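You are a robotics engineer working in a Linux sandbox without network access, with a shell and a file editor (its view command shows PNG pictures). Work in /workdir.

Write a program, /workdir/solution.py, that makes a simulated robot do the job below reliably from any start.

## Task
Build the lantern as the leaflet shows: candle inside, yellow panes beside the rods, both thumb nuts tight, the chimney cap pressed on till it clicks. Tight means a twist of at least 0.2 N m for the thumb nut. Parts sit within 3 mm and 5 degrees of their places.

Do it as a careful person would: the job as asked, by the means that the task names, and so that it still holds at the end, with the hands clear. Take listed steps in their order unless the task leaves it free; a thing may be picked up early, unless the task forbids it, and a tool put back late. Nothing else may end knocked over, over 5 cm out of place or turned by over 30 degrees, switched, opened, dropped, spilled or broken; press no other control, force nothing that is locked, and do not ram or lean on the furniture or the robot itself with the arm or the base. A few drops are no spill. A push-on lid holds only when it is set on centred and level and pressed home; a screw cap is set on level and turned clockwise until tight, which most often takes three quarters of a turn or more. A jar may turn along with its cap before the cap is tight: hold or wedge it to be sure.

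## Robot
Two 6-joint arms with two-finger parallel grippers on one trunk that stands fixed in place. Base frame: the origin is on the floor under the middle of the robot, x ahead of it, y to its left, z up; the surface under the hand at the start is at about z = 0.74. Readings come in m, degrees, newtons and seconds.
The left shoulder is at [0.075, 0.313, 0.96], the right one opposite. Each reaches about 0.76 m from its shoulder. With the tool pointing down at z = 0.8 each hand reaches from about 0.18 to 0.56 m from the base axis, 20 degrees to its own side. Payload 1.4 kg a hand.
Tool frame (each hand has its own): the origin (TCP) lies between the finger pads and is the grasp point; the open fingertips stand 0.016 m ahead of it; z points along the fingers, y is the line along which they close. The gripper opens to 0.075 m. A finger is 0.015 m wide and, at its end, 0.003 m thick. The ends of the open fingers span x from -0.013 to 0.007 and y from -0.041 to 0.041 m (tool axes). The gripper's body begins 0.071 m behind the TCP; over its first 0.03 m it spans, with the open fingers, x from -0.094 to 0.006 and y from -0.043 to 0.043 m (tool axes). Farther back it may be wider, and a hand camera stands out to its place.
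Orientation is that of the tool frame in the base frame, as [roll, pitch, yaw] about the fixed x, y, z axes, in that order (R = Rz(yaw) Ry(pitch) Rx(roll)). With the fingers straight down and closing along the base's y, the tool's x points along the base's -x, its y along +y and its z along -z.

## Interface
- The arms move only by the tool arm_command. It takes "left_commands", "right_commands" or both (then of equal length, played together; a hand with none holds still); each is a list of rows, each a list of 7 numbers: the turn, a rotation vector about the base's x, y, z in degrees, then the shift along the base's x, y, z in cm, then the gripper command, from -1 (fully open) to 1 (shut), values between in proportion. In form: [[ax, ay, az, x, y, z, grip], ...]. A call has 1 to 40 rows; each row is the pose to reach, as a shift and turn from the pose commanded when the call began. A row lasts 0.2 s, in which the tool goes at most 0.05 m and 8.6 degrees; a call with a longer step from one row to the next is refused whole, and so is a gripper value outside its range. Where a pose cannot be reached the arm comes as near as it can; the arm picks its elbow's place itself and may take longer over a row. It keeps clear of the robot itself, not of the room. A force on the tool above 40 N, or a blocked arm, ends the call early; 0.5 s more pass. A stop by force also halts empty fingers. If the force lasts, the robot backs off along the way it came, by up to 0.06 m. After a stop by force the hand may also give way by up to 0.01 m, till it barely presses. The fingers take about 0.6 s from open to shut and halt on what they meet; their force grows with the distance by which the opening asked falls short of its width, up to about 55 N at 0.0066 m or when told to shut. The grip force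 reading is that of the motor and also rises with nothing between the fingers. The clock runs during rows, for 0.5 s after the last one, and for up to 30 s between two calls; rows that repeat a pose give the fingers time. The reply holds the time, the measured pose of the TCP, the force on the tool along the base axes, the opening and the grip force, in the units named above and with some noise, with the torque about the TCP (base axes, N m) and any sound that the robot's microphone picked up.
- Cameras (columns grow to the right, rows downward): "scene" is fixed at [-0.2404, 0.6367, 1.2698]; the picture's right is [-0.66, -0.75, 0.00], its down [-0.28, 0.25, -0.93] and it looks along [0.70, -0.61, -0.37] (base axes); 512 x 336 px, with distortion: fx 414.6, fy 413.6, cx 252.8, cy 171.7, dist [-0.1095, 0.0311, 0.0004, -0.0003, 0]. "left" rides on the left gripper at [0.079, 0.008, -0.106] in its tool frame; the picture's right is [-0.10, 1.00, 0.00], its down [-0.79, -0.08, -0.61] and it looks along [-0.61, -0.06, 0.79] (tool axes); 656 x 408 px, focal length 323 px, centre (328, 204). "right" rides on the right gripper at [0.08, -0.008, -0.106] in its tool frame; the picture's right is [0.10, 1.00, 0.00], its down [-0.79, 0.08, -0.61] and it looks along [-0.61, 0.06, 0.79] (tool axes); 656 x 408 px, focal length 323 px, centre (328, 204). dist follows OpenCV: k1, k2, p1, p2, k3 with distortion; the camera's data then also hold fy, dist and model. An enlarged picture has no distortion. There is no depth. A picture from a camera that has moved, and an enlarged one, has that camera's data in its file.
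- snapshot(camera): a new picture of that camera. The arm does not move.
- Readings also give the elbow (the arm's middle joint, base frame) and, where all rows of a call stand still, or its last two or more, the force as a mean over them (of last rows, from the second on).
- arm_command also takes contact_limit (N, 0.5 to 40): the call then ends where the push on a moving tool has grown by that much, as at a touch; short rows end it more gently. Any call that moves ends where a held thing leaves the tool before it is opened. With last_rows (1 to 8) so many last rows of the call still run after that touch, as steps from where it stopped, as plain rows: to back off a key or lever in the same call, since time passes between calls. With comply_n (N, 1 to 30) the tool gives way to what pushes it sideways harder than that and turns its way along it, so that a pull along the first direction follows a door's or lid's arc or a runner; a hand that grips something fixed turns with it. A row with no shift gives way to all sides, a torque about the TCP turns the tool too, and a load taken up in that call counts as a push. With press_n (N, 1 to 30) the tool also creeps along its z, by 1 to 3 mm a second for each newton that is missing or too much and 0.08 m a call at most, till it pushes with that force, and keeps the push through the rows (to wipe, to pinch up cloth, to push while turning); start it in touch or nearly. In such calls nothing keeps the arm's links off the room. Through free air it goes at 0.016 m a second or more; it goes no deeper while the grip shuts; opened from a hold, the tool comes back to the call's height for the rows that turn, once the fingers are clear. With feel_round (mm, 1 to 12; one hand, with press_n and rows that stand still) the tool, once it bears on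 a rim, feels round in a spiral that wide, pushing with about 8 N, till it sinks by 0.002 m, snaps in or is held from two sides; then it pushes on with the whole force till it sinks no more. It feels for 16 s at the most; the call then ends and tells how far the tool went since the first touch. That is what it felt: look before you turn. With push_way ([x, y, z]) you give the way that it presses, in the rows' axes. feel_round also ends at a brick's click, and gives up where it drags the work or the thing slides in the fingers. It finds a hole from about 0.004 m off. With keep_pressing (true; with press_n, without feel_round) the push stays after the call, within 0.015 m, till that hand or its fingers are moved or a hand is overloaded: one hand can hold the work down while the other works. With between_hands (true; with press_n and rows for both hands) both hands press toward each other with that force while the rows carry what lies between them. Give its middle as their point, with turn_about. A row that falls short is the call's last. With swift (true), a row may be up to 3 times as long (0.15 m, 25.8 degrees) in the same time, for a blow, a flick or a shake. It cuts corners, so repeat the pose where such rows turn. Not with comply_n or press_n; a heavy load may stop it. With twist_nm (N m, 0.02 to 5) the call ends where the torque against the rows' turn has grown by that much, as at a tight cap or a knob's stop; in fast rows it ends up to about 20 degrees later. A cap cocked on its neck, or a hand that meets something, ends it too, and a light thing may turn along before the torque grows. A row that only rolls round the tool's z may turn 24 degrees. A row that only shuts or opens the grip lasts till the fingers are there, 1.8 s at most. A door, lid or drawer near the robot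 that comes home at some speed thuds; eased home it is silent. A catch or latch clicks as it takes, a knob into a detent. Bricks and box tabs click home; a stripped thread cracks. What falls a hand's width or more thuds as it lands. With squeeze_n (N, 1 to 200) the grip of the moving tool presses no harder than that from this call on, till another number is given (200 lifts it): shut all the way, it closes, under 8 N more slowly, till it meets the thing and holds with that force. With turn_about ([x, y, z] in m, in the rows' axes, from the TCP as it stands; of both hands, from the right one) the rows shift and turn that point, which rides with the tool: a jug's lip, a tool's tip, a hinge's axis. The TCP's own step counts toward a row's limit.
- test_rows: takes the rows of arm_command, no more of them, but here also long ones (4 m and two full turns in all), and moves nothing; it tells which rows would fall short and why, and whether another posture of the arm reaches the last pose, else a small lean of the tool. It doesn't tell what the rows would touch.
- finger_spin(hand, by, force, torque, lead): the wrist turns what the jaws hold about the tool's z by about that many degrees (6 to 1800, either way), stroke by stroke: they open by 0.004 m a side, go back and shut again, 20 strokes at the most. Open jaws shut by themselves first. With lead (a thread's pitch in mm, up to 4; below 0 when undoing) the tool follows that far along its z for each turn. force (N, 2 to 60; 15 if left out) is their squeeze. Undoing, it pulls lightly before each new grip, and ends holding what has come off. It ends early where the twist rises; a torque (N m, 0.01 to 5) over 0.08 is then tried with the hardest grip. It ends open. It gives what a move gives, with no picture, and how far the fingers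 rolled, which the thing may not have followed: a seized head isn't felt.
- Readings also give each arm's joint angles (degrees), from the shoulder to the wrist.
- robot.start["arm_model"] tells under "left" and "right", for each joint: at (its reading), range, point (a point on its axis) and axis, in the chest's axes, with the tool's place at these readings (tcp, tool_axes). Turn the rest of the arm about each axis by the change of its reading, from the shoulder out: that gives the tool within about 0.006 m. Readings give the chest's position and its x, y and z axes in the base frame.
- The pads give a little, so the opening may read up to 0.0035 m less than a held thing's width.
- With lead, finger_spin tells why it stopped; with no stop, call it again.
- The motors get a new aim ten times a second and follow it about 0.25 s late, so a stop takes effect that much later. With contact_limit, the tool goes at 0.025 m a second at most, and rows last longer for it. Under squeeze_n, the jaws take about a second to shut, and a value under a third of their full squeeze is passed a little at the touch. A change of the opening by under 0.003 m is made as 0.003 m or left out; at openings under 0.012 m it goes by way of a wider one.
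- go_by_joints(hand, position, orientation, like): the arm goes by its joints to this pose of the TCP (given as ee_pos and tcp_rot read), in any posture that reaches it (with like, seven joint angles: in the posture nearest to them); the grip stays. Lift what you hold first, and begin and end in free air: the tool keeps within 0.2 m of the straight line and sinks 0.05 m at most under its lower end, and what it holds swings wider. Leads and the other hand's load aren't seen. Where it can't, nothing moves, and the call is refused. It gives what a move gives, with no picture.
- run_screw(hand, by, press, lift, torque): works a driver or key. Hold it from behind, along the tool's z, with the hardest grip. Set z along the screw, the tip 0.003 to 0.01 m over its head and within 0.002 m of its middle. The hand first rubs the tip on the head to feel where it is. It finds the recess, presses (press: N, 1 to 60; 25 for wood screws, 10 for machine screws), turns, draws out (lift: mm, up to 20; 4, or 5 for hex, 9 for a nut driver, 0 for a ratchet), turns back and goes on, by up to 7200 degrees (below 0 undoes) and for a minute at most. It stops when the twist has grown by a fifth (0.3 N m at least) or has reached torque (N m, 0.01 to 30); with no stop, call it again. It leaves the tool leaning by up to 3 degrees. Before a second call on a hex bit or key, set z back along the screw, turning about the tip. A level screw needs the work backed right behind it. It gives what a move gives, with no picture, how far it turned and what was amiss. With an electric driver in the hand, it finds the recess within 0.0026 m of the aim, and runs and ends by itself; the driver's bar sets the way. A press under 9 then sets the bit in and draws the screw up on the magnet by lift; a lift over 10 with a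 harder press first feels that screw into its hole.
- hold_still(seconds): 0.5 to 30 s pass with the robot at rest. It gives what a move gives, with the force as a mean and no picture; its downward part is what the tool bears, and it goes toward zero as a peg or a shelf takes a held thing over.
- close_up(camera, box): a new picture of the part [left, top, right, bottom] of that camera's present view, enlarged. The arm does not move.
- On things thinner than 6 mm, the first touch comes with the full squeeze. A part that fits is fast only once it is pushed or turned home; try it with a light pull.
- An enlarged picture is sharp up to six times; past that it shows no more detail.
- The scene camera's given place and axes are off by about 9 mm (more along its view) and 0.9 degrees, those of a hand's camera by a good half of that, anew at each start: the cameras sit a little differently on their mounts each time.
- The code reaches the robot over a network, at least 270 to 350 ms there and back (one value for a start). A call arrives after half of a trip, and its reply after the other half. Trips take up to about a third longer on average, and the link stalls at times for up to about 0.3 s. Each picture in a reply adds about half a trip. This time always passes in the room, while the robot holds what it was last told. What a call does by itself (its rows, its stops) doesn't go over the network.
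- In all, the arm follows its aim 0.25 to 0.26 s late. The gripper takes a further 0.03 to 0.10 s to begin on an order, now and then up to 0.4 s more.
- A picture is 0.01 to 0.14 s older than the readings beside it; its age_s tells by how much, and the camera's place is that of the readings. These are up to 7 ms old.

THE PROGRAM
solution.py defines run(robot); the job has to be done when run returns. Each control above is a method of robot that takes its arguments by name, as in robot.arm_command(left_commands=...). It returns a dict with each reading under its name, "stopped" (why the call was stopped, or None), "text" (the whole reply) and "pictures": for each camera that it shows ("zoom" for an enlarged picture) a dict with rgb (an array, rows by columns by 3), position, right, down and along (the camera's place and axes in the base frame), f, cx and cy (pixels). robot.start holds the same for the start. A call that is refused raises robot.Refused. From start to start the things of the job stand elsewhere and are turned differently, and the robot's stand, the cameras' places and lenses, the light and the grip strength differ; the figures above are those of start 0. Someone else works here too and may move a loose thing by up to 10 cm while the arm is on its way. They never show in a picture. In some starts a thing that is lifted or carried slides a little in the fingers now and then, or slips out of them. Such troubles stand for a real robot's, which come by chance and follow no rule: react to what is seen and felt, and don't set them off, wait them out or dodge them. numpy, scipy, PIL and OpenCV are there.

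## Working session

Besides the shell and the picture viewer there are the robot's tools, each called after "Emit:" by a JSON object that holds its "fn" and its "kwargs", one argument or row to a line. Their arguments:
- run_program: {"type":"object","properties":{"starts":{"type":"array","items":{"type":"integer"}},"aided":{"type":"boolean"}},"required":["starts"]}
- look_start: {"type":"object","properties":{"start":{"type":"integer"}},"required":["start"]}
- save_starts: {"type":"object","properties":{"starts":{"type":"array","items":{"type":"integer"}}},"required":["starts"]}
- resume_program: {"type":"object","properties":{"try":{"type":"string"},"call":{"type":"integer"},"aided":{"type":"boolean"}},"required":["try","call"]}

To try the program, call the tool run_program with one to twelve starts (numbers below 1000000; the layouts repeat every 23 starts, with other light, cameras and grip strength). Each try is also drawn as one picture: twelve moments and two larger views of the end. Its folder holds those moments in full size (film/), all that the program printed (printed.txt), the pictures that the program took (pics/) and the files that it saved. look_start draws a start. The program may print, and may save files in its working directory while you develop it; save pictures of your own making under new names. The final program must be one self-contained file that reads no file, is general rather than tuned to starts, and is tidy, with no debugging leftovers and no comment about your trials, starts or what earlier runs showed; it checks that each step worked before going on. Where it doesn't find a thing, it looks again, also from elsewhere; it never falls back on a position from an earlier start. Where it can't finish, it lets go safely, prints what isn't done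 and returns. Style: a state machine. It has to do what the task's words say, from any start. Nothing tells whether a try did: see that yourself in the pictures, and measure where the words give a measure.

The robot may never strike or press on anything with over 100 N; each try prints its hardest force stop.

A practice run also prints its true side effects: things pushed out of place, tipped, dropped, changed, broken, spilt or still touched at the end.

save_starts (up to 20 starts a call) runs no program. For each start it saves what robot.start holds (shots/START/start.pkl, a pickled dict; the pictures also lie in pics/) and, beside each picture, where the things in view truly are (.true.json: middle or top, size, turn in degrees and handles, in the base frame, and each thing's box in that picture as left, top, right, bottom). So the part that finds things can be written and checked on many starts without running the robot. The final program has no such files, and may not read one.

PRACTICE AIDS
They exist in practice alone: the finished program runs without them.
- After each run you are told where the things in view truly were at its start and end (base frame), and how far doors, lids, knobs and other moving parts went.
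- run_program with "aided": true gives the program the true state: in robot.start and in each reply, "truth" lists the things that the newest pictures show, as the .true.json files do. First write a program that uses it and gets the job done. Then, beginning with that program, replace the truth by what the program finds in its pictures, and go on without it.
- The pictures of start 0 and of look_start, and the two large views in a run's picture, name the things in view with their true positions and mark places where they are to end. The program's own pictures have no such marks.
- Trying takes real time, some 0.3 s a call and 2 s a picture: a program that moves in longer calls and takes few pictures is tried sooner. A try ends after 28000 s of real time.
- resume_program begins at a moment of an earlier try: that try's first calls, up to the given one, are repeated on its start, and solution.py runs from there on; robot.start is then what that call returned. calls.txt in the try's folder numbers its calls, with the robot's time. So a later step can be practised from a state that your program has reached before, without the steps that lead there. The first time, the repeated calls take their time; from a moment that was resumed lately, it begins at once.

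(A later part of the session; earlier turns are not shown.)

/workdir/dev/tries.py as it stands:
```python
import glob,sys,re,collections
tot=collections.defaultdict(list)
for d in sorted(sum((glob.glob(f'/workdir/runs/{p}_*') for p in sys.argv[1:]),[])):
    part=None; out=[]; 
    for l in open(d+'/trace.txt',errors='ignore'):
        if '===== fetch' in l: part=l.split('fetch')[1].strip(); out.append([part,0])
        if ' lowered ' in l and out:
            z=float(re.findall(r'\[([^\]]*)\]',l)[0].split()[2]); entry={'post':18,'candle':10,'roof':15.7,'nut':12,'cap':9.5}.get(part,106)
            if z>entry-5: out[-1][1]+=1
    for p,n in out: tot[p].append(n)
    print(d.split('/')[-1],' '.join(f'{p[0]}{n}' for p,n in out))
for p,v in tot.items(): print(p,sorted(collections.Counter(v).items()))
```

Emit:
{"fn": "run_program", "kwargs": {
  "starts": [329,330,331,332,333,334]
}}

```text
start 329: the program ran to its end; ended at 1577 s after 679 calls; force stops 0; side effects: none; picture: runs/061_start329/film.png
truly, at the start (base frame, m): lantern base middle [0.485, 0.052, 0.813], turned -76.0 degrees; grooved post middle [0.617, 0.247, 0.812], turned -86.0 degrees; grooved post middle [0.571, 0.244, 0.812], turned -86.0 degrees; grooved post middle [0.525, 0.241, 0.812], turned -86.0 degrees; grooved post middle [0.479, 0.238, 0.812], turned -86.0 degrees; red glass pane middle [0.608, 0.353, 0.802], turned -86.0 degrees; red glass pane middle [0.562, 0.35, 0.802], turned -86.0 degrees; yellow glass pane middle [0.519, 0.347, 0.802], turned -86.0 degrees; yellow glass pane middle [0.474, 0.344, 0.802], turned -86.0 degrees; pillar candle middle [0.584, -0.063, 0.759], turned 3.0 degrees; lantern roof middle [0.638, -0.214, 0.781], turned 4.0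 degrees; thumb nut middle [0.411, -0.189, 0.747], turned 102.0 degrees; thumb nut middle [0.48, -0.237, 0.757], turned 89.0 degrees; chimney cap middle [0.457, -0.327, 0.759], turned -173.0 degrees; teal t-shirt middle [0.503, 0.589, 0.772], its own corners (two of the hem, then the upper outer ends) [[0.424, 0.585, 0.741], [0.496, 0.593, 0.741], [0.552, 0.491, 0.741], [0.448, 0.666, 0.741]], the middle of its top edge [0.587, 0.567, 0.745], 20% lying open; square parts board middle [0.555, -0.212, 0.745], turned -91.0 degrees
truly, at the end (base frame, m): lantern base middle [0.28, -0.017, 0.813], turned -79.0 degrees; grooved post middle [0.221, 0.023, 0.808], turned -169.0 degrees; grooved post middle [0.319, 0.042, 0.808], turned -169.0 degrees; grooved post middle [0.24, -0.075, 0.808], turned -169.0 degrees; grooved post middle [0.338, -0.056, 0.808], turned -169.0 degrees; red glass pane middle [0.231, -0.026, 0.816], turned 101.0 degrees; red glass pane middle [0.329, -0.007, 0.816], turned 101.0 degrees; yellow glass pane middle [0.27, 0.032, 0.816], turned -169.0 degrees; yellow glass pane middle [0.289, -0.065, 0.816], turned -169.0 degrees; pillar candle middle [0.279, -0.017, 0.794], turned 55.0 degrees; lantern roof middle [0.28, -0.015, 0.901], turned 101.0 degrees; thumb nut middle [0.265, 0.062, 0.882], turned -60.0 degrees; thumb nut middle [0.295, -0.095, 0.882], turned 92.0 degrees; chimney cap middle [0.28, -0.015, 0.936], turned -43.0 degrees; pane stand middle [0.549, 0.306, 0.757], turned -86.0 degrees; striped cloth middle [0.476, -0.515, 0.761], its own corners [[0.583, -0.501, 0.753], [0.55, -0.593, 0.741], [0.471, -0.562, 0.77], [0.414, -0.419, 0.741]], 26% lying open

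start 330: the program ran to its end; ended at 1368 s after 611 calls; force stops 0; side effects: none; picture: runs/061_start330/film.png
truly, at the start (base frame, m): lantern base middle [0.506, -0.074, 0.813], turned -76.0 degrees; grooved post middle [0.563, 0.137, 0.812], turned -104.0 degrees; grooved post middle [0.518, 0.149, 0.812], turned -104.0 degrees; grooved post middle [0.473, 0.16, 0.812], turned -104.0 degrees; grooved post middle [0.429, 0.171, 0.812], turned -104.0 degrees; red glass pane middle [0.587, 0.241, 0.802], turned -104.0 degrees; red glass pane middle [0.542, 0.252, 0.802], turned -104.0 degrees; yellow glass pane middle [0.501, 0.262, 0.802], turned -104.0 degrees; yellow glass pane middle [0.456, 0.273, 0.802], turned -104.0 degrees; pillar candle middle [0.485, -0.23, 0.78], turned 90.0 degrees; lantern roof middle [0.605, -0.326, 0.781], turned 95.0 degrees; thumb nut middle [0.422, -0.277, 0.747], turned -50.0 degrees; thumb nut middle [0.485, -0.337, 0.757], turned 90.0 degrees; chimney cap middle [0.523, -0.458, 0.752], turned -180.0 degrees; teal t-shirt middle [0.503, 0.489, 0.772], its own corners (two of the hem, then the upper outer ends) [[0.424, 0.485, 0.741], [0.496, 0.493, 0.741], [0.552, 0.391, 0.741], [0.448, 0.566, 0.741]], the middle of its top edge [0.587, 0.466, 0.745], 20% lying open; striped cloth middle [0.477, -0.615, 0.761], its own corners [[0.583, -0.601, 0.753], [0.55, -0.693, 0.741], [0.472, -0.666, 0.788], [0.414, -0.519, 0.741]], 25% lying open
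truly, at the end (base frame, m): lantern base middle [0.28, -0.015, 0.813], turned -84.0 degrees; grooved post middle [0.226, 0.03, 0.808], turned -174.0 degrees; grooved post middle [0.325, 0.04, 0.808], turned -174.0 degrees; grooved post middle [0.236, -0.07, 0.808], turned -174.0 degrees; grooved post middle [0.335, -0.06, 0.808], turned -174.0 degrees; red glass pane middle [0.23, -0.02, 0.816], turned 96.0 degrees; red glass pane middle [0.33, -0.01, 0.816], turned 96.0 degrees; yellow glass pane middle [0.275, 0.035, 0.816], turned -174.0 degrees; yellow glass pane middle [0.286, -0.064, 0.816], turned -174.0 degrees; lantern roof middle [0.281, -0.015, 0.901], turned 96.0 degrees; thumb nut middle [0.272, 0.065, 0.882], turned 81.0 degrees; thumb nut middle [0.288, -0.095, 0.882], turned 121.0 degrees; chimney cap middle [0.281, -0.015, 0.936], turned -102.0 degrees; pane stand middle [0.515, 0.216, 0.757], turned -104.0 degrees; teal t-shirt middle [0.503, 0.489, 0.772], its own corners (two of the hem, then the upper outer ends) [[0.424, 0.485, 0.741], [0.496, 0.493, 0.741], [0.552, 0.391, 0.741], [0.448, 0.566, 0.741]], the middle of its top edge [0.587, 0.466, 0.745], 20% lying open; square parts board middle [0.56, -0.31, 0.745], turned -90.0 degrees

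start 331: the program ran to its end; ended at 1429 s after 614 calls; force stops 0; side effects: none; picture: runs/061_start331/film.png
truly, at the start (base frame, m): lantern base middle [0.474, -0.025, 0.813], turned -109.0 degrees; grooved post middle [0.627, 0.155, 0.812], turned -86.0 degrees; grooved post middle [0.581, 0.152, 0.812], turned -86.0 degrees; grooved post middle [0.536, 0.148, 0.812], turned -86.0 degrees; grooved post middle [0.49, 0.145, 0.812], turned -86.0 degrees; red glass pane middle [0.618, 0.261, 0.802], turned -86.0 degrees; red glass pane middle [0.572, 0.257, 0.802], turned -86.0 degrees; yellow glass pane middle [0.529, 0.254, 0.802], turned -86.0 degrees; yellow glass pane middle [0.483, 0.251, 0.802], turned -86.0 degrees; pillar candle middle [0.503, -0.219, 0.78], turned -22.0 degrees; lantern roof middle [0.655, -0.337, 0.781], turned -167.0 degrees; thumb nut middle [0.43, -0.25, 0.747], turned 96.0 degrees; thumb nut middle [0.485, -0.337, 0.757], turned 90.0 degrees; chimney cap middle [0.412, -0.391, 0.752], turned 111.0 degrees; teal t-shirt middle [0.503, 0.489, 0.772], its own corners (two of the hem, then the upper outer ends) [[0.424, 0.485, 0.741], [0.496, 0.493, 0.741], [0.552, 0.391, 0.741], [0.448, 0.566, 0.741]], the middle of its top edge [0.587, 0.466, 0.745], 20% lying open; square parts board middle [0.56, -0.31, 0.745], turned -90.0 degrees
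truly, at the end (base frame, m): lantern base middle [0.281, -0.011, 0.813], turned -100.0 degrees; grooved post middle [0.241, 0.048, 0.808], turned 170.0 degrees; grooved post middle [0.223, -0.051, 0.808], turned 170.0 degrees; grooved post middle [0.339, 0.03, 0.808], turned -100.0 degrees; grooved post middle [0.322, -0.068, 0.808], turned 170.0 degrees; red glass pane middle [0.232, -0.002, 0.816], turned -100.0 degrees; red glass pane middle [0.33, -0.019, 0.816], turned -100.0 degrees; yellow glass pane middle [0.289, 0.039, 0.816], turned -10.0 degrees; yellow glass pane middle [0.272, -0.06, 0.816], turned -10.0 degrees; pillar candle middle [0.281, -0.01, 0.794], turned 42.0 degrees; lantern roof middle [0.281, -0.01, 0.901], turned -99.0 degrees; thumb nut middle [0.295, 0.068, 0.882], turned 43.0 degrees; thumb nut middle [0.267, -0.089, 0.882], turned 115.0 degrees; chimney cap middle [0.281, -0.01, 0.936], turned -171.0 degrees; teal t-shirt middle [0.503, 0.489, 0.772], its own corners (two of the hem, then the upper outer ends) [[0.424, 0.485, 0.741], [0.496, 0.493, 0.741], [0.552, 0.391, 0.741], [0.448, 0.566, 0.741]], the middle of its top edge [0.587, 0.466, 0.745], 20% lying open; square parts board middle [0.56, -0.31, 0.745], turned -90.0 degrees

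start 332: the program ran to its end; ended at 1354 s after 610 calls; force stops 0; side effects: none; picture: runs/061_start332/film.png
truly, at the start (base frame, m): lantern base middle [0.487, 0.006, 0.813], turned -124.0 degrees; grooved post middle [0.599, 0.184, 0.812], turned -95.0 degrees; grooved post middle [0.554, 0.188, 0.812], turned -95.0 degrees; grooved post middle [0.508, 0.192, 0.812], turned -95.0 degrees; grooved post middle [0.462, 0.196, 0.812], turned -95.0 degrees; red glass pane middle [0.607, 0.29, 0.802], turned -95.0 degrees; red glass pane middle [0.561, 0.294, 0.802], turned -95.0 degrees; yellow glass pane middle [0.519, 0.297, 0.802], turned -95.0 degrees; yellow glass pane middle [0.473, 0.301, 0.802], turned -95.0 degrees; pillar candle middle [0.483, -0.23, 0.78], turned 42.0 degrees; lantern roof middle [0.595, -0.26, 0.781], turned -90.0 degrees; thumb nut middle [0.39, -0.253, 0.747], turned -32.0 degrees; thumb nut middle [0.485, -0.287, 0.757], turned 90.0 degrees; chimney cap middle [0.518, -0.417, 0.752], turned -178.0 degrees; teal t-shirt middle [0.503, 0.539, 0.772], its own corners (two of the hem, then the upper outer ends) [[0.424, 0.535, 0.741], [0.496, 0.543, 0.741], [0.552, 0.441, 0.741], [0.448, 0.616, 0.741]], the middle of its top edge [0.587, 0.516, 0.745], 20% lying open; square parts board middle [0.56, -0.26, 0.745], turned -90.0 degrees
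truly, at the end (base frame, m): lantern base middle [0.287, -0.015, 0.813], turned -104.0 degrees; grooved post middle [0.251, 0.046, 0.808], turned -105.0 degrees; grooved post middle [0.226, -0.051, 0.808], turned 166.0 degrees; grooved post middle [0.348, 0.021, 0.808], turned -104.0 degrees; grooved post middle [0.323, -0.076, 0.808], turned -104.0 degrees; red glass pane middle [0.239, -0.002, 0.816], turned 75.0 degrees; red glass pane middle [0.336, -0.028, 0.816], turned 76.0 degrees; yellow glass pane middle [0.3, 0.034, 0.816], turned 166.0 degrees; yellow glass pane middle [0.275, -0.063, 0.816], turned 165.0 degrees; pillar candle middle [0.287, -0.014, 0.794], turned 120.0 degrees; lantern roof middle [0.288, -0.014, 0.901], turned -104.0 degrees; thumb nut middle [0.307, 0.063, 0.882], turned 97.0 degrees; thumb nut middle [0.267, -0.092, 0.882], turned 110.0 degrees; chimney cap middle [0.288, -0.014, 0.936], turned -104.0 degrees; pane stand middle [0.539, 0.254, 0.757], turned -95.0 degrees; square parts board middle [0.56, -0.26, 0.745], turned -90.0 degrees

start 333: the program ran to its end; ended at 1424 s after 625 calls; force stops 0; side effects: none; picture: runs/061_start333/film.png
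truly, at the start (base frame, m): lantern base middle [0.498, -0.049, 0.813], turned -79.0 degrees; grooved post middle [0.594, 0.124, 0.812], turned -101.0 degrees; grooved post middle [0.549, 0.132, 0.812], turned -101.0 degrees; grooved post middle [0.504, 0.141, 0.812], turned -101.0 degrees; grooved post middle [0.459, 0.15, 0.812], turned -101.0 degrees; red glass pane middle [0.613, 0.228, 0.802], turned -101.0 degrees; red glass pane middle [0.568, 0.237, 0.802], turned -101.0 degrees; yellow glass pane middle [0.525, 0.245, 0.802], turned -101.0 degrees; yellow glass pane middle [0.48, 0.253, 0.802], turned -101.0 degrees; pillar candle middle [0.429, -0.198, 0.77], turned -148.0 degrees; lantern roof middle [0.614, -0.35, 0.781], turned -101.0 degrees; thumb nut middle [0.39, -0.312, 0.747], turned 171.0 degrees; thumb nut middle [0.485, -0.337, 0.757], turned 90.0 degrees; chimney cap middle [0.478, -0.418, 0.762], turned -95.0 degrees; teal t-shirt middle [0.503, 0.489, 0.772], its own corners (two of the hem, then the upper outer ends) [[0.424, 0.485, 0.741], [0.496, 0.493, 0.741], [0.552, 0.391, 0.741], [0.448, 0.566, 0.741]], the middle of its top edge [0.587, 0.467, 0.745], 20% lying open; square parts board middle [0.56, -0.31, 0.745], turned -90.0 degrees
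truly, at the end (base frame, m): lantern base middle [0.282, -0.023, 0.813], turned -86.0 degrees; grooved post middle [0.229, 0.024, 0.808], turned -177.0 degrees; grooved post middle [0.328, 0.03, 0.808], turned -176.0 degrees; grooved post middle [0.235, -0.076, 0.808], turned -176.0 degrees; grooved post middle [0.335, -0.069, 0.808], turned -176.0 degrees; red glass pane middle [0.232, -0.027, 0.816], turned 94.0 degrees; red glass pane middle [0.332, -0.02, 0.816], turned 94.0 degrees; yellow glass pane middle [0.279, 0.027, 0.816], turned -176.0 degrees; yellow glass pane middle [0.285, -0.073, 0.816], turned -176.0 degrees; pillar candle middle [0.281, -0.023, 0.794], turned -134.0 degrees; lantern roof middle [0.283, -0.023, 0.901], turned -86.0 degrees; thumb nut middle [0.277, 0.057, 0.882], turned -41.0 degrees; thumb nut middle [0.288, -0.103, 0.882], turned 124.0 degrees; chimney cap middle [0.283, -0.023, 0.936], turned -15.0 degrees; pane stand middle [0.542, 0.2, 0.757], turned -100.0 degrees; teal t-shirt middle [0.503, 0.489, 0.772], its own corners (two of the hem, then the upper outer ends) [[0.424, 0.485, 0.741], [0.496, 0.493, 0.741], [0.552, 0.391, 0.741], [0.448, 0.566, 0.741]], the middle of its top edge [0.587, 0.467, 0.745], 20% lying open

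start 334: the program ran to its end; ended at 1501 s after 656 calls; force stops 0; side effects: none; picture: runs/061_start334/film.png
truly, at the start (base frame, m): lantern base middle [0.491, 0.025, 0.813], turned -77.0 degrees; grooved post middle [0.582, 0.187, 0.812], turned -93.0 degrees; grooved post middle [0.536, 0.189, 0.812], turned -93.0 degrees; grooved post middle [0.49, 0.191, 0.812], turned -93.0 degrees; grooved post middle [0.444, 0.193, 0.812], turned -93.0 degrees; red glass pane middle [0.585, 0.292, 0.802], turned -93.0 degrees; red glass pane middle [0.539, 0.295, 0.802], turned -93.0 degrees; yellow glass pane middle [0.497, 0.297, 0.802], turned -93.0 degrees; yellow glass pane middle [0.451, 0.299, 0.802], turned -93.0 degrees; pillar candle middle [0.478, -0.107, 0.759], turned 180.0 degrees; lantern roof middle [0.607, -0.308, 0.781], turned 80.0 degrees; thumb nut middle [0.437, -0.242, 0.752], turned -88.0 degrees; thumb nut middle [0.485, -0.287, 0.757], turned 90.0 degrees; chimney cap middle [0.45, -0.394, 0.752], turned 44.0 degrees; striped cloth middle [0.477, -0.565, 0.761], its own corners [[0.583, -0.551, 0.753], [0.55, -0.643, 0.741], [0.472, -0.616, 0.788], [0.414, -0.469, 0.741]], 25% lying open; teal t-shirt middle [0.503, 0.539, 0.772], its own corners (two of the hem, then the upper outer ends) [[0.424, 0.535, 0.741], [0.496, 0.543, 0.741], [0.552, 0.441, 0.741], [0.448, 0.616, 0.741]], the middle of its top edge [0.587, 0.516, 0.745], 20% lying open
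truly, at the end (base frame, m): lantern base middle [0.291, -0.015, 0.813], turned -81.0 degrees; grooved post middle [0.234, 0.027, 0.808], turned -171.0 degrees; grooved post middle [0.333, 0.042, 0.808], turned -171.0 degrees; grooved post middle [0.249, -0.072, 0.808], turned -171.0 degrees; grooved post middle [0.348, -0.057, 0.808], turned -171.0 degrees; red glass pane middle [0.242, -0.023, 0.816], turned 99.0 degrees; red glass pane middle [0.341, -0.007, 0.816], turned 99.0 degrees; yellow glass pane middle [0.283, 0.035, 0.816], turned -171.0 degrees; yellow glass pane middle [0.299, -0.065, 0.816], turned -171.0 degrees; pillar candle middle [0.29, -0.015, 0.794], turned -109.0 degrees; lantern roof middle [0.292, -0.014, 0.901], turned 99.0 degrees; thumb nut middle [0.304, -0.094, 0.882], turned 9.0 degrees; thumb nut middle [0.279, 0.064, 0.882], turned 14.0 degrees; chimney cap middle [0.292, -0.014, 0.936], turned 68.0 degrees; pane stand middle [0.515, 0.257, 0.757], turned -92.0 degrees; square parts board middle [0.56, -0.26, 0.745], turned -90.0 degrees
```

```bash
cd /workdir; for d in runs/061_start*; do echo == $d; grep -a TROUBLE $d/trace.txt | cut -c1-200; grep -a -i "not done\|done" $d/printed.txt | tail -2 | cut -c1-200; done; python3 dev/tries.py 061
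```

```text
== runs/061_start329
366 t834 TROUBLE fetch the nut is not where it was
== runs/061_start330
== runs/061_start331
== runs/061_start332
== runs/061_start333
== runs/061_start334
482 t1079 TROUBLE regrip stopped in row 5 (right hand): the held thing left the tool; the commanded pose is now the measured one
061_start329 c0 p1 p0 p1 p1 r0 r0 y1 y0 r0 n0 n0 n0 c1
061_start330 c0 p0 p1 p1 p1 r0 r0 y0 y0 r0 n0 n0 c0
061_start331 c0 p1 p0 p0 p0 r0 r0 y0 y0 r0 n0 n0 c0
061_start332 c0 p0 p0 p0 p0 r0 r0 y0 y0 r0 n0 n0 c0
061_start333 c0 p1 p0 p0 p0 r0 r0 y0 y0 r0 n0 n0 c1
061_start334 c0 p0 p0 p1 p1 r0 r0 y0 y0 r1 n0 n0 c0
candle [(0, 6)]
post [(0, 14), (1, 10)]
red pane [(0, 12)]
yellow pane [(0, 11), (1, 1)]
roof [(0, 5), (1, 1)]
nut [(0, 13)]
cap [(0, 4), (1, 2)]
```

```bash
cd /workdir && cp -r src old/src_061 && cat src/00_head.py src/10_geometry.py src/20_kinematics.py src/30_shapes.py src/35_parts.py
```

```text
"""Builds the glass lantern of the leaflet."""

import itertools
import math
from collections import namedtuple
from contextlib import suppress
from functools import cached_property, lru_cache

import cv2
import numpy as np
from numpy.lib.stride_tricks import sliding_window_view
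from scipy.sparse.csgraph import dijkstra
from scipy.spatial import ConvexHull
from scipy.spatial.distance import cdist
from scipy.spatial.transform import Rotation

cv2.setNumThreads(1)
# ---------------------------------------------------------------- geometry
# Lengths are in metres and angles in degrees; a pose is a 4 x 4 matrix.

X, Y, Z = np.eye(3)
MM = 1e-3


def vec(*values):
    return np.array(values, float)


def length(v):
    return float(np.linalg.norm(v))


def unit(v):
    return np.asarray(v, float) / np.linalg.norm(v, axis=-1, keepdims=True)


def level(v):
    """The horizontal part of a vector."""
    return vec(v[0], v[1], 0)


def turn(rotvec):
    """Rotation matrix of a rotation vector."""
    return cv2.Rodrigues(np.radians(np.asarray(rotvec, float)))[0]


def turn_of(R):
    """Rotation vector of a rotation matrix."""
    return Rotation.from_matrix(R[:3, :3]).as_rotvec(degrees=True)


def pose(p=(0, 0, 0), R=None):
    T = np.eye(4)
    T[:3, 3] = p
    if R is not None:
        T[:3, :3] = R
    return T


def flat_pose(x, y, z, yaw):
    return pose((x, y, z), turn(Z * yaw))


def origin(T):
    return T[:3, 3].copy()


def inverse(T):
    return pose(-T[:3, :3].T @ T[:3, 3], T[:3, :3].T)


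def apply(T, points):
    return np.asarray(points, float) @ T[:3, :3].T + T[:3, 3]


def shifted(T, shift):
    return pose(T[:3, 3] + shift, T[:3, :3])


def rise(T, height):
    return shifted(T, Z * height)


def turned(T, R, about):
    """T turned by the rotation R about a point."""
    return pose(about + R @ (T[:3, 3] - about), R @ T[:3, :3])


def nudged(T, step):
    """T moved by a step (shift, then turn) along and about its own axes."""
    return T @ pose(step[:3], turn(step[3:]))


def step_between(A, B):
    """The step that nudges A onto B."""
    D = inverse(A) @ B
    return np.r_[D[:3, 3], turn_of(D)]


def between(A, B, share):
    return nudged(A, share * step_between(A, B))


def near(A, B, shift, angle):
    step = step_between(A, B)
    return length(step[:3]) < shift and length(step[3:]) < angle


def wrap(angle, period=360.0):
    return (angle + period / 2) % period - period / 2


def heading(v):
    return math.degrees(math.atan2(v[1], v[0]))


def yaw_of(T):
    return heading(T[:3, 0])


def toward(azimuth, elevation=0.0):
    a, e = math.radians(azimuth), math.radians(elevation)
    return vec(math.cos(a) * math.cos(e), math.sin(a) * math.cos(e), math.sin(e))


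def angle_between(a, b):
    return math.degrees(math.acos(np.clip(unit(a) @ unit(b), -1, 1)))


def lean_of(T):
    return angle_between(T[:3, 2], Z)


def swing(a, b):
    """The shortest rotation that takes direction a to direction b."""
    axis = np.cross(unit(a), unit(b))
    if length(axis) < 1e-9:
        axis = np.cross(a, X if abs(unit(a)[0]) < 0.9 else Y)
    return turn(unit(axis) * angle_between(a, b))


def spread(shift, angle):
    """The covariance of a pose that is so uncertain along and about its own axes."""
    return np.diag(np.r_[np.ones(3) * shift, np.ones(3) * angle] ** 2)
# ---------------------------------------------------------------- arm kinematics

ROOTS = {"left": vec(0.06, 0.3, 0.96), "right": vec(0.06, -0.3, 0.96)}
SHOULDER_OUT, UPPER_ARM, FOREARM, WRIST_DROP = 0.02, 0.264, vec(0.245, 0, 0.06), 0.0739
WRIST_TO_TCP = vec(0.044, 0, 0.1663)
FINGERS_DOWN = np.diag([-1.0, 1.0, -1.0])
JOINT_LOW, JOINT_HIGH = vec(-84, -25, 30, -87, -87, -117), vec(84, 105, 150, 87, 87, 117)
JOINT_STRIDE = vec(3.5, 3.5, 4, 5, 6, 7)
JOINT_SPRING = np.radians(vec(80, 80, 80, 20, 10, 10))


def tool_axes(yaw, tilt=0.0):
    """Fingers down with the camera behind them, then tipped forward and turned to a heading."""
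    return turn(Z * yaw) @ turn(-Y * tilt) @ FINGERS_DOWN


def chain(hand, q):
    """The tool's pose, and a point on and the direction of each joint's axis."""
    plane = turn(Z * q[0])
    shoulder = ROOTS[hand] + plane[:, 0] * SHOULDER_OUT
    elbow = shoulder + toward(q[0], 90 - q[1]) * UPPER_ARM
    wrist = elbow + plane @ turn(Y * (q[1] + q[2] - 90)) @ FOREARM
    pitched = plane @ turn(Y * (q[1] + q[2] + q[3] - 180))
    centre = wrist - pitched[:, 2] * WRIST_DROP
    rolled = pitched @ turn(X * q[4])
    R = rolled @ turn(Z * q[5]) @ FINGERS_DOWN
    points = np.array([ROOTS[hand], shoulder, elbow, wrist, centre, centre])
    axes = np.array([Z, plane[:, 1], plane[:, 1], plane[:, 1], pitched[:, 0], rolled[:, 2]])
    return pose(centre + R @ WRIST_TO_TCP, R), points, axes


def forward(hand, q):
    return chain(hand, q)[0]


def backward(hand, T):
    """Joint angles for a pose of the tool; out of reach, the elbow comes out straight."""
    centre = T[:3, 3] - T[:3, :3] @ WRIST_TO_TCP - ROOTS[hand]
    bearing = heading(centre)
    M = turn(-Z * bearing) @ T[:3, :3] @ FINGERS_DOWN
    pitch = math.atan2(M[0, 2], M[2, 2])
    out = math.hypot(centre[0], centre[1]) - SHOULDER_OUT + WRIST_DROP * math.sin(pitch)
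    up = centre[2] + WRIST_DROP * math.cos(pitch)
    fore = math.hypot(FOREARM[0], FOREARM[2])
    cosine = (out ** 2 + up ** 2 - UPPER_ARM ** 2 - fore ** 2) / (2 * UPPER_ARM * fore)
    bend = math.acos(max(-1, min(1, cosine)))
    lift = math.atan2(out, up) - math.atan2(fore * math.sin(bend), UPPER_ARM + fore * math.cos(bend))
    elbow = bend + math.atan2(FOREARM[2], FOREARM[0])
    rest = (lift, elbow, pitch + math.pi - lift - elbow,
            math.asin(max(-1, min(1, -M[1, 2]))), math.atan2(M[1, 0], M[1, 1]))
    return np.r_[bearing, np.degrees(rest)]


def joint_room(q):
    """How far the joints are from their nearest limit."""
    return float(np.minimum(q - JOINT_LOW, JOINT_HIGH - q).min())


def limbs(hand, q):
    """Points along the forearm, the wrist and the gripper's body."""
    T, points, _ = chain(hand, q)
    knots = np.vstack([points[2:5], apply(T, (-0.044, 0, -0.08))])
    return np.linspace(knots[:-1], knots[1:], 7).reshape(-1, 3)


def fold_room(hand, q):
    """How far the hand's camera stays from its own upper arm."""
    T, points, _ = chain(hand, q)
    return cdist([apply(T, (0.08, 0, -0.115))], np.linspace(*points[1:3], 14)).min() - 0.07


def joint_torques(hand, q, force, at):
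    """What a force, acting at a point given in the tool's frame, puts on the joints."""
    T, points, axes = chain(hand, q)
    return (np.cross(apply(T, at) - points, force) * axes).sum(1)
# ---------------------------------------------------------------- edge models


class Shape:
    """A rigid part as a set of edges, and of convex solids that hide edges and can be hit.
    Of a smooth one only the outline and the underside show reliably."""

    def __init__(self, smooth=False):
        self.lines, self.circles, self.cones, self.solids = [], [], [], []
        self.smooth = smooth

    def path(self, corners):
        self.lines += list(zip(corners, corners[1:]))
        return self

    def loop(self, corners):
        return self.path([*corners, corners[0]])

    def circle(self, radius, z, centre=(0, 0)):
        self.circles.append((vec(*centre, z), radius))
        return self

    def solid(self, corners):
        planes = np.unique(ConvexHull(corners).equations.round(6), axis=0)
        self.solids.append((np.asarray(corners, float), planes))
        return self

    def stack(self, levels, centre=(0, 0)):
        """A square-cut solid through levels of (half x, half y, z)."""
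        rings = np.array([rectangle(a, b, z, centre) for a, b, z in levels])
        self.loop(rings[0]).loop(rings[-1])
        for k in range(4):
            self.path(rings[:, k])
        return self.solid(np.vstack(rings))

    def lathe(self, levels, centre=(0, 0), rims=(0, -1)):
        """A round solid through levels of (radius, z)."""
        for k in rims:
            self.circle(*levels[k], centre)
        for (r0, z0), (r1, z1) in zip(levels, levels[1:]):
            self.cones.append((vec(*centre, z0), r0, vec(*centre, z1), r1))
        spokes = np.array([toward(a) for a in range(0, 360, 10 if self.smooth else 20)])
        return self.solid(np.vstack([vec(*centre, z) + r * spokes for r, z in levels]))

    def scaled(self, factor):
        other = Shape(self.smooth)
        other.lines = [(np.multiply(a, factor), np.multiply(b, factor)) for a, b in self.lines]
        other.circles = [(c * factor, r * factor) for c, r in self.circles]
        other.cones = [tuple(v * factor for v in cone) for cone in self.cones]
        other.solids = [(c * factor, p * (1, 1, 1, factor)) for c, p in self.solids]
        return other

    def add(self, other, T):
        """Take in another shape, which stands upright at the pose T."""
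        self.lines += list(apply(T, np.reshape(other.lines, (-1, 2, 3))))
        self.circles += [(apply(T, c), r) for c, r in other.circles]
        self.cones += [(apply(T, a), r0, apply(T, b), r1) for a, r0, b, r1 in other.cones]
        self.solids += [(apply(T, c), p @ inverse(T)) for c, p in other.solids]
        return self

    @cached_property
    def corners(self):
        return np.vstack([corners for corners, _ in self.solids])

    @cached_property
    def middle(self):
        return (self.corners.min(0) + self.corners.max(0)) / 2

    @cached_property
    def extent(self):
        return self.corners.max(0) - self.middle

    @cached_property
    def radius(self):
        return np.linalg.norm(self.corners - self.middle, axis=1).max()

    @cached_property
    def skin(self):
        """Points spread over the solids' surfaces."""
        lines = [corners[[face[k - 1], face[k]]] for corners, _ in self.solids
                 for face in ConvexHull(corners).simplices for k in range(3)]
        points = np.vstack([self.corners, spread_along(lines, 8 * MM)[0]])
        return points[np.unique((points / (3 * MM)).round(), axis=0, return_index=True)[1]]

    def samples(self, eye, spacing):
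        """Points on the edges as seen from the eye, and the edges' directions there."""
        points, ways = ([part] for part in spread_along(self.lines + self._outlines(eye), spacing))
        for centre, radius in self.circles:
            a = np.linspace(0, 2 * np.pi, max(10, int(2 * np.pi * radius / spacing)), False)
            points.append(centre + radius * np.column_stack([np.cos(a), np.sin(a), 0 * a]))
            ways.append(np.column_stack([-np.sin(a), np.cos(a), 0 * a]))
        return np.vstack(points), np.vstack(ways)

    def _outlines(self, eye):
        lines = []
        for a, r0, b, r1 in self.cones:
            v = eye - a
            grazing = (r0 + (r1 - r0) * v[2] / (b[2] - a[2])) / max(math.hypot(*v[:2]), 1e-9)
            if abs(grazing) < 1:
                for side in (-1, 1):
                    spoke = toward(heading(v) + side * math.degrees(math.acos(grazing)))
                    lines.append((a + r0 * spoke, b + r1 * spoke))
        return lines

    def hides(self, eye, points, margin):
        """Which points lie behind the solids, these being grown by the margin."""
        hidden = np.zeros(len(points), bool)
        rays = points - eye
        miss = np.linalg.norm(np.cross(unit(rays), self.middle - eye), axis=1)
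        near = miss < self.radius + 2 * abs(margin)
        if near.any():
            for _, planes in self.solids:
                start = planes[:, :3] @ eye + planes[:, 3] - margin
                rate = planes[:, :3] @ rays[near].T
                at = -start[:, None] / np.where(np.abs(rate) < 1e-12, 1e-12, rate)
                enter = np.where(rate < 0, at, 0).max(0)
                leave = np.where(rate >= 0, at, 1).min(0)
                hidden[near] |= enter < np.minimum(leave, 1)
        return hidden

    def distance(self, points):
        """About how far each point lies outside the solids."""
        return np.min([(planes[:, :3] @ points.T + planes[:, 3:]).max(0)
                       for _, planes in self.solids], axis=0)


def spread_along(lines, spacing):
    """Evenly spaced points on straight lines, and the lines' directions there."""
    lines = np.array(lines, float).reshape(-1, 2, 3)
    spans = lines[:, 1] - lines[:, 0]
    counts = (np.linalg.norm(spans, axis=1) / spacing).astype(int) + 1
    line = np.repeat(np.arange(len(lines)), counts)
    share = (np.arange(len(line)) - (np.cumsum(counts) - counts)[line] + 0.5) / counts[line]
    return lines[line, 0] + share[:, None] * spans[line], unit(spans)[line]


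def gap_between(a, A, b, B, limit):
    """The gap between shape a at pose A and shape b at pose B, as far as it is under the limit."""
    gap = limit
    if length(apply(A, a.middle) - apply(B, b.middle)) < a.radius + b.radius + limit:
        for one, other, T in ((a, b, inverse(B) @ A), (b, a, inverse(A) @ B)):
            points = apply(T, one.skin)
            points = points[(np.abs(points - other.middle) < other.extent + limit).all(1)]
            if len(points):
                gap = min(gap, other.distance(points).min())
    return gap


def rectangle(a, b, z, centre=(0, 0)):
    return vec(*centre, z) + np.array([(a, b, 0), (-a, b, 0), (-a, -b, 0), (a, -b, 0)])
# ---------------------------------------------------------------- the parts
# Each part's frame has its origin in the middle of its underside, with z up.
# The shapes are drawn in millimetres.

TABLE = 0.74
SIDES = (-1, 1)
QUARTERS = list(itertools.product(SIDES, SIDES))
RACK_ROW = (-69, -23, 23, 69)


def make_base():
    shape = Shape().stack([(94, 67, 0), (94, 67, 5)]).stack([(92, 65, 5), (92, 65, 24)])
    for i, j in QUARTERS:
        shape.loop(rectangle(7.4, 7.4, 24, (50 * i, 50 * j)))
    for i in SIDES:
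        shape.lathe([(6.5, 24), (6.5, 130)], (80.1 * i, 0))
        shape.lathe([(3, 130), (3, 146)], (80.1 * i, 0), rims=(-1,))
    return shape.lathe([(23, 24), (23, 34)]).circle(19.5, 34).scaled(MM)


def make_post():
    def bar(half, taper, centre):
        tip = half - taper
        shape.stack([(tip, tip, 0), (half, half, 5), (half, half, 119), (tip, tip, 124)], centre)
    shape = Shape()
    bar(3, 0.95, (0, 0))
    for i, j in QUARTERS:
        bar(2.57, 1.08, (4.43 * i, 4.43 * j))
    return shape.scaled(MM)


def make_pane():
    shape = Shape()
    half = (45, 0), (46.5, 2), (46.5, 103), (45, 105)
    rim = [*half, *((-x, z) for x, z in half[::-1])]
    for side in SIDES:
        shape.loop([vec(x, 1.5 * side, z) for x, z in rim])
    return shape.solid([a for a, _ in shape.lines]).scaled(MM)


def make_roof():
    shape = Shape().stack([(94, 67, 0), (94, 67, 4)]).stack([(48, 56.1, 4), (17, 17, 28.1)])
    shape.lathe([(15, 28.1), (15, 53.8)])
    shape.lathe([(11.5, 53.8), (11.5, 59.5), (10.3, 62.6)], rims=(0, 2))
    return shape.circle(4, 4, (80, 0)).circle(4, 4, (-80, 0)).scaled(MM)


def make_rack():
    shape = Shape().stack([(95, 95, 0), (95, 95, 10)])
    shape.stack([(88, 15.8, 10), (88, 15.8, 34)], (0, -66))
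    for x in RACK_ROW:
        shape.loop(rectangle(8, 8, 34, (x, -66)))
        shape.stack([(7.5, 45, 10), (7.5, 45, 30)], (x, 40))
    return shape.scaled(MM)


@lru_cache(maxsize=None)
def make_hand(half, camera=False):
    """The gripper in its tool frame, for half its opening; its edges are those its camera sees."""
    shape = Shape()
    for side in SIDES:
        tip, knuckle, root, outer, heel = (
            [vec(x, side * (y + half), z) for x, y, z in corners] for corners in (
                [(-7.7, -0.2, 14.8), (6, 0, 16), (6, 2.8, 16), (-7.7, 2.7, 14.8)],
                [(6.1, 0.3, -11.4), (6.2, 7.6, -11.4), (-28.5, 1, -11.4), (-28.5, 6, -11.4)],
                [(8.2, 20, -63.1), (8.2, 4, -63.1), (-66, 2, -55), (-70, 22, -63)],
                [(6.2, 25.2, -53.2)],
                [(-44.7, 1.3, -30.6)]))
        shape.path(heel + tip[:3] + knuckle[1:2] + outer).path(root[:2])
        shape.solid(tip + knuckle).solid(knuckle + outer + root)
    shape.solid(np.vstack([rectangle(51, max(43, half + 25), z, (-44, 0)) for z in (-65, -101)]))
    shape.solid(np.vstack([rectangle(34, 34, z, (-44, 0)) for z in (-101, -250)]))
    if camera:
        lens = pose((80, 0, -106), turn(-Y * 37.5))
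        shape.solid(apply(lens, np.vstack([rectangle(22, 30, z) for z in (3, -28)])))
        shape.solid(np.vstack([rectangle(50, 12, z, (40, 0)) for z in (-122, -140)]))
    return shape.scaled(MM)


def hand_shape(opening, camera=False):
    return make_hand(round(opening / MM * 2) / 4, camera)


BASE, POST, PANE, ROOF, RACK = make_base(), make_post(), make_pane(), make_roof(), make_rack()
CANDLE = Shape().lathe([(17.5, 0), (19, 1.6), (19, 58.5), (18.4, 59.8)]).scaled(MM)
NUT = Shape().lathe([(12.8, 5), (12.8, 15.1)]).lathe([(7, 0), (7, 5)])
NUT = NUT.circle(3.3, 0).circle(3.3, 15.1).scaled(MM)
CAP = Shape(smooth=True).lathe([(17, 0), (17, 13.8), (12.2, 20.6), (1, 24)], rims=(0, 1, 2))
CAP = CAP.circle(11.8, 0).scaled(MM)
FASTENERS, THREAD, PITCH = (NUT, CAP), 6.3 * MM, 1 * MM
BOARD = Shape().stack([(110, 110, 0), (110, 110, 10)]).scaled(MM)
TRUNK = Shape().stack([(60, 120, 885), (60, 120, 1300)]).scaled(MM)
PLATFORM = Shape().stack([(150, 500, 740), (150, 500, 885)]).scaled(MM)

# How a thing looks and how it is held. spin: the turn that leaves it as it was, 0 if it is round;
# leans: the angles at which it may come to rest; weight and squeeze in newtons; hold: the point by
# which it is gripped; sides: the turn between the ways to grip it there; width: its thickness
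# there; depth: how far along the fingers that point comes to lie (these in millimetres).
Kind = namedtuple("Kind", "name shape colours spin leans weight squeeze hold sides width depth")
KINDS = {row[0]: Kind(*row) for row in (
    ("base", BASE, ("green",), 180, (0,), 13, 200, (80.1, 0, 84), 15, 13, -3),
    ("rack", RACK, ("wood", "brass", "red"), 360, (0,), 5, 200, (-70, -66, 25), 180, 32, 7),
    ("board", BOARD, ("wood",), 90, (0,), 0, None, None, None, None, None),
    ("candle", CANDLE, ("white", "grey"), 0, (0, 70, 90), 0.6, 25, (0, 0, 40), 15, 38, 6),
    ("post", POST, ("brass",), 90, (0, 90), 1.4, 200, (0, 0, 110), 90, 14, 5),
    ("red pane", PANE, ("red",), 180, (0,), 0.7, 25, (0, 0, 88), 180, 3, 5),
    ("yellow pane", PANE, ("brass",), 180, (0,), 0.7, 25, (0, 0, 88), 180, 3, 5),
    ("roof", ROOF, ("green",), 180, (0,), 1.7, 200, (0, 0, 41), 10, 30, 8),
    ("nut", NUT, ("brass",), 0, (0, 22, 52, 90, 180), 0.4, 30, (0, 0, 10), 15, 25, 10),
    ("cap", CAP, ("brass",), 0, (0, 20, 35, 90, 160, 180), 0.5, 30, (0, 0, 8), 15, 34, 11))}
```

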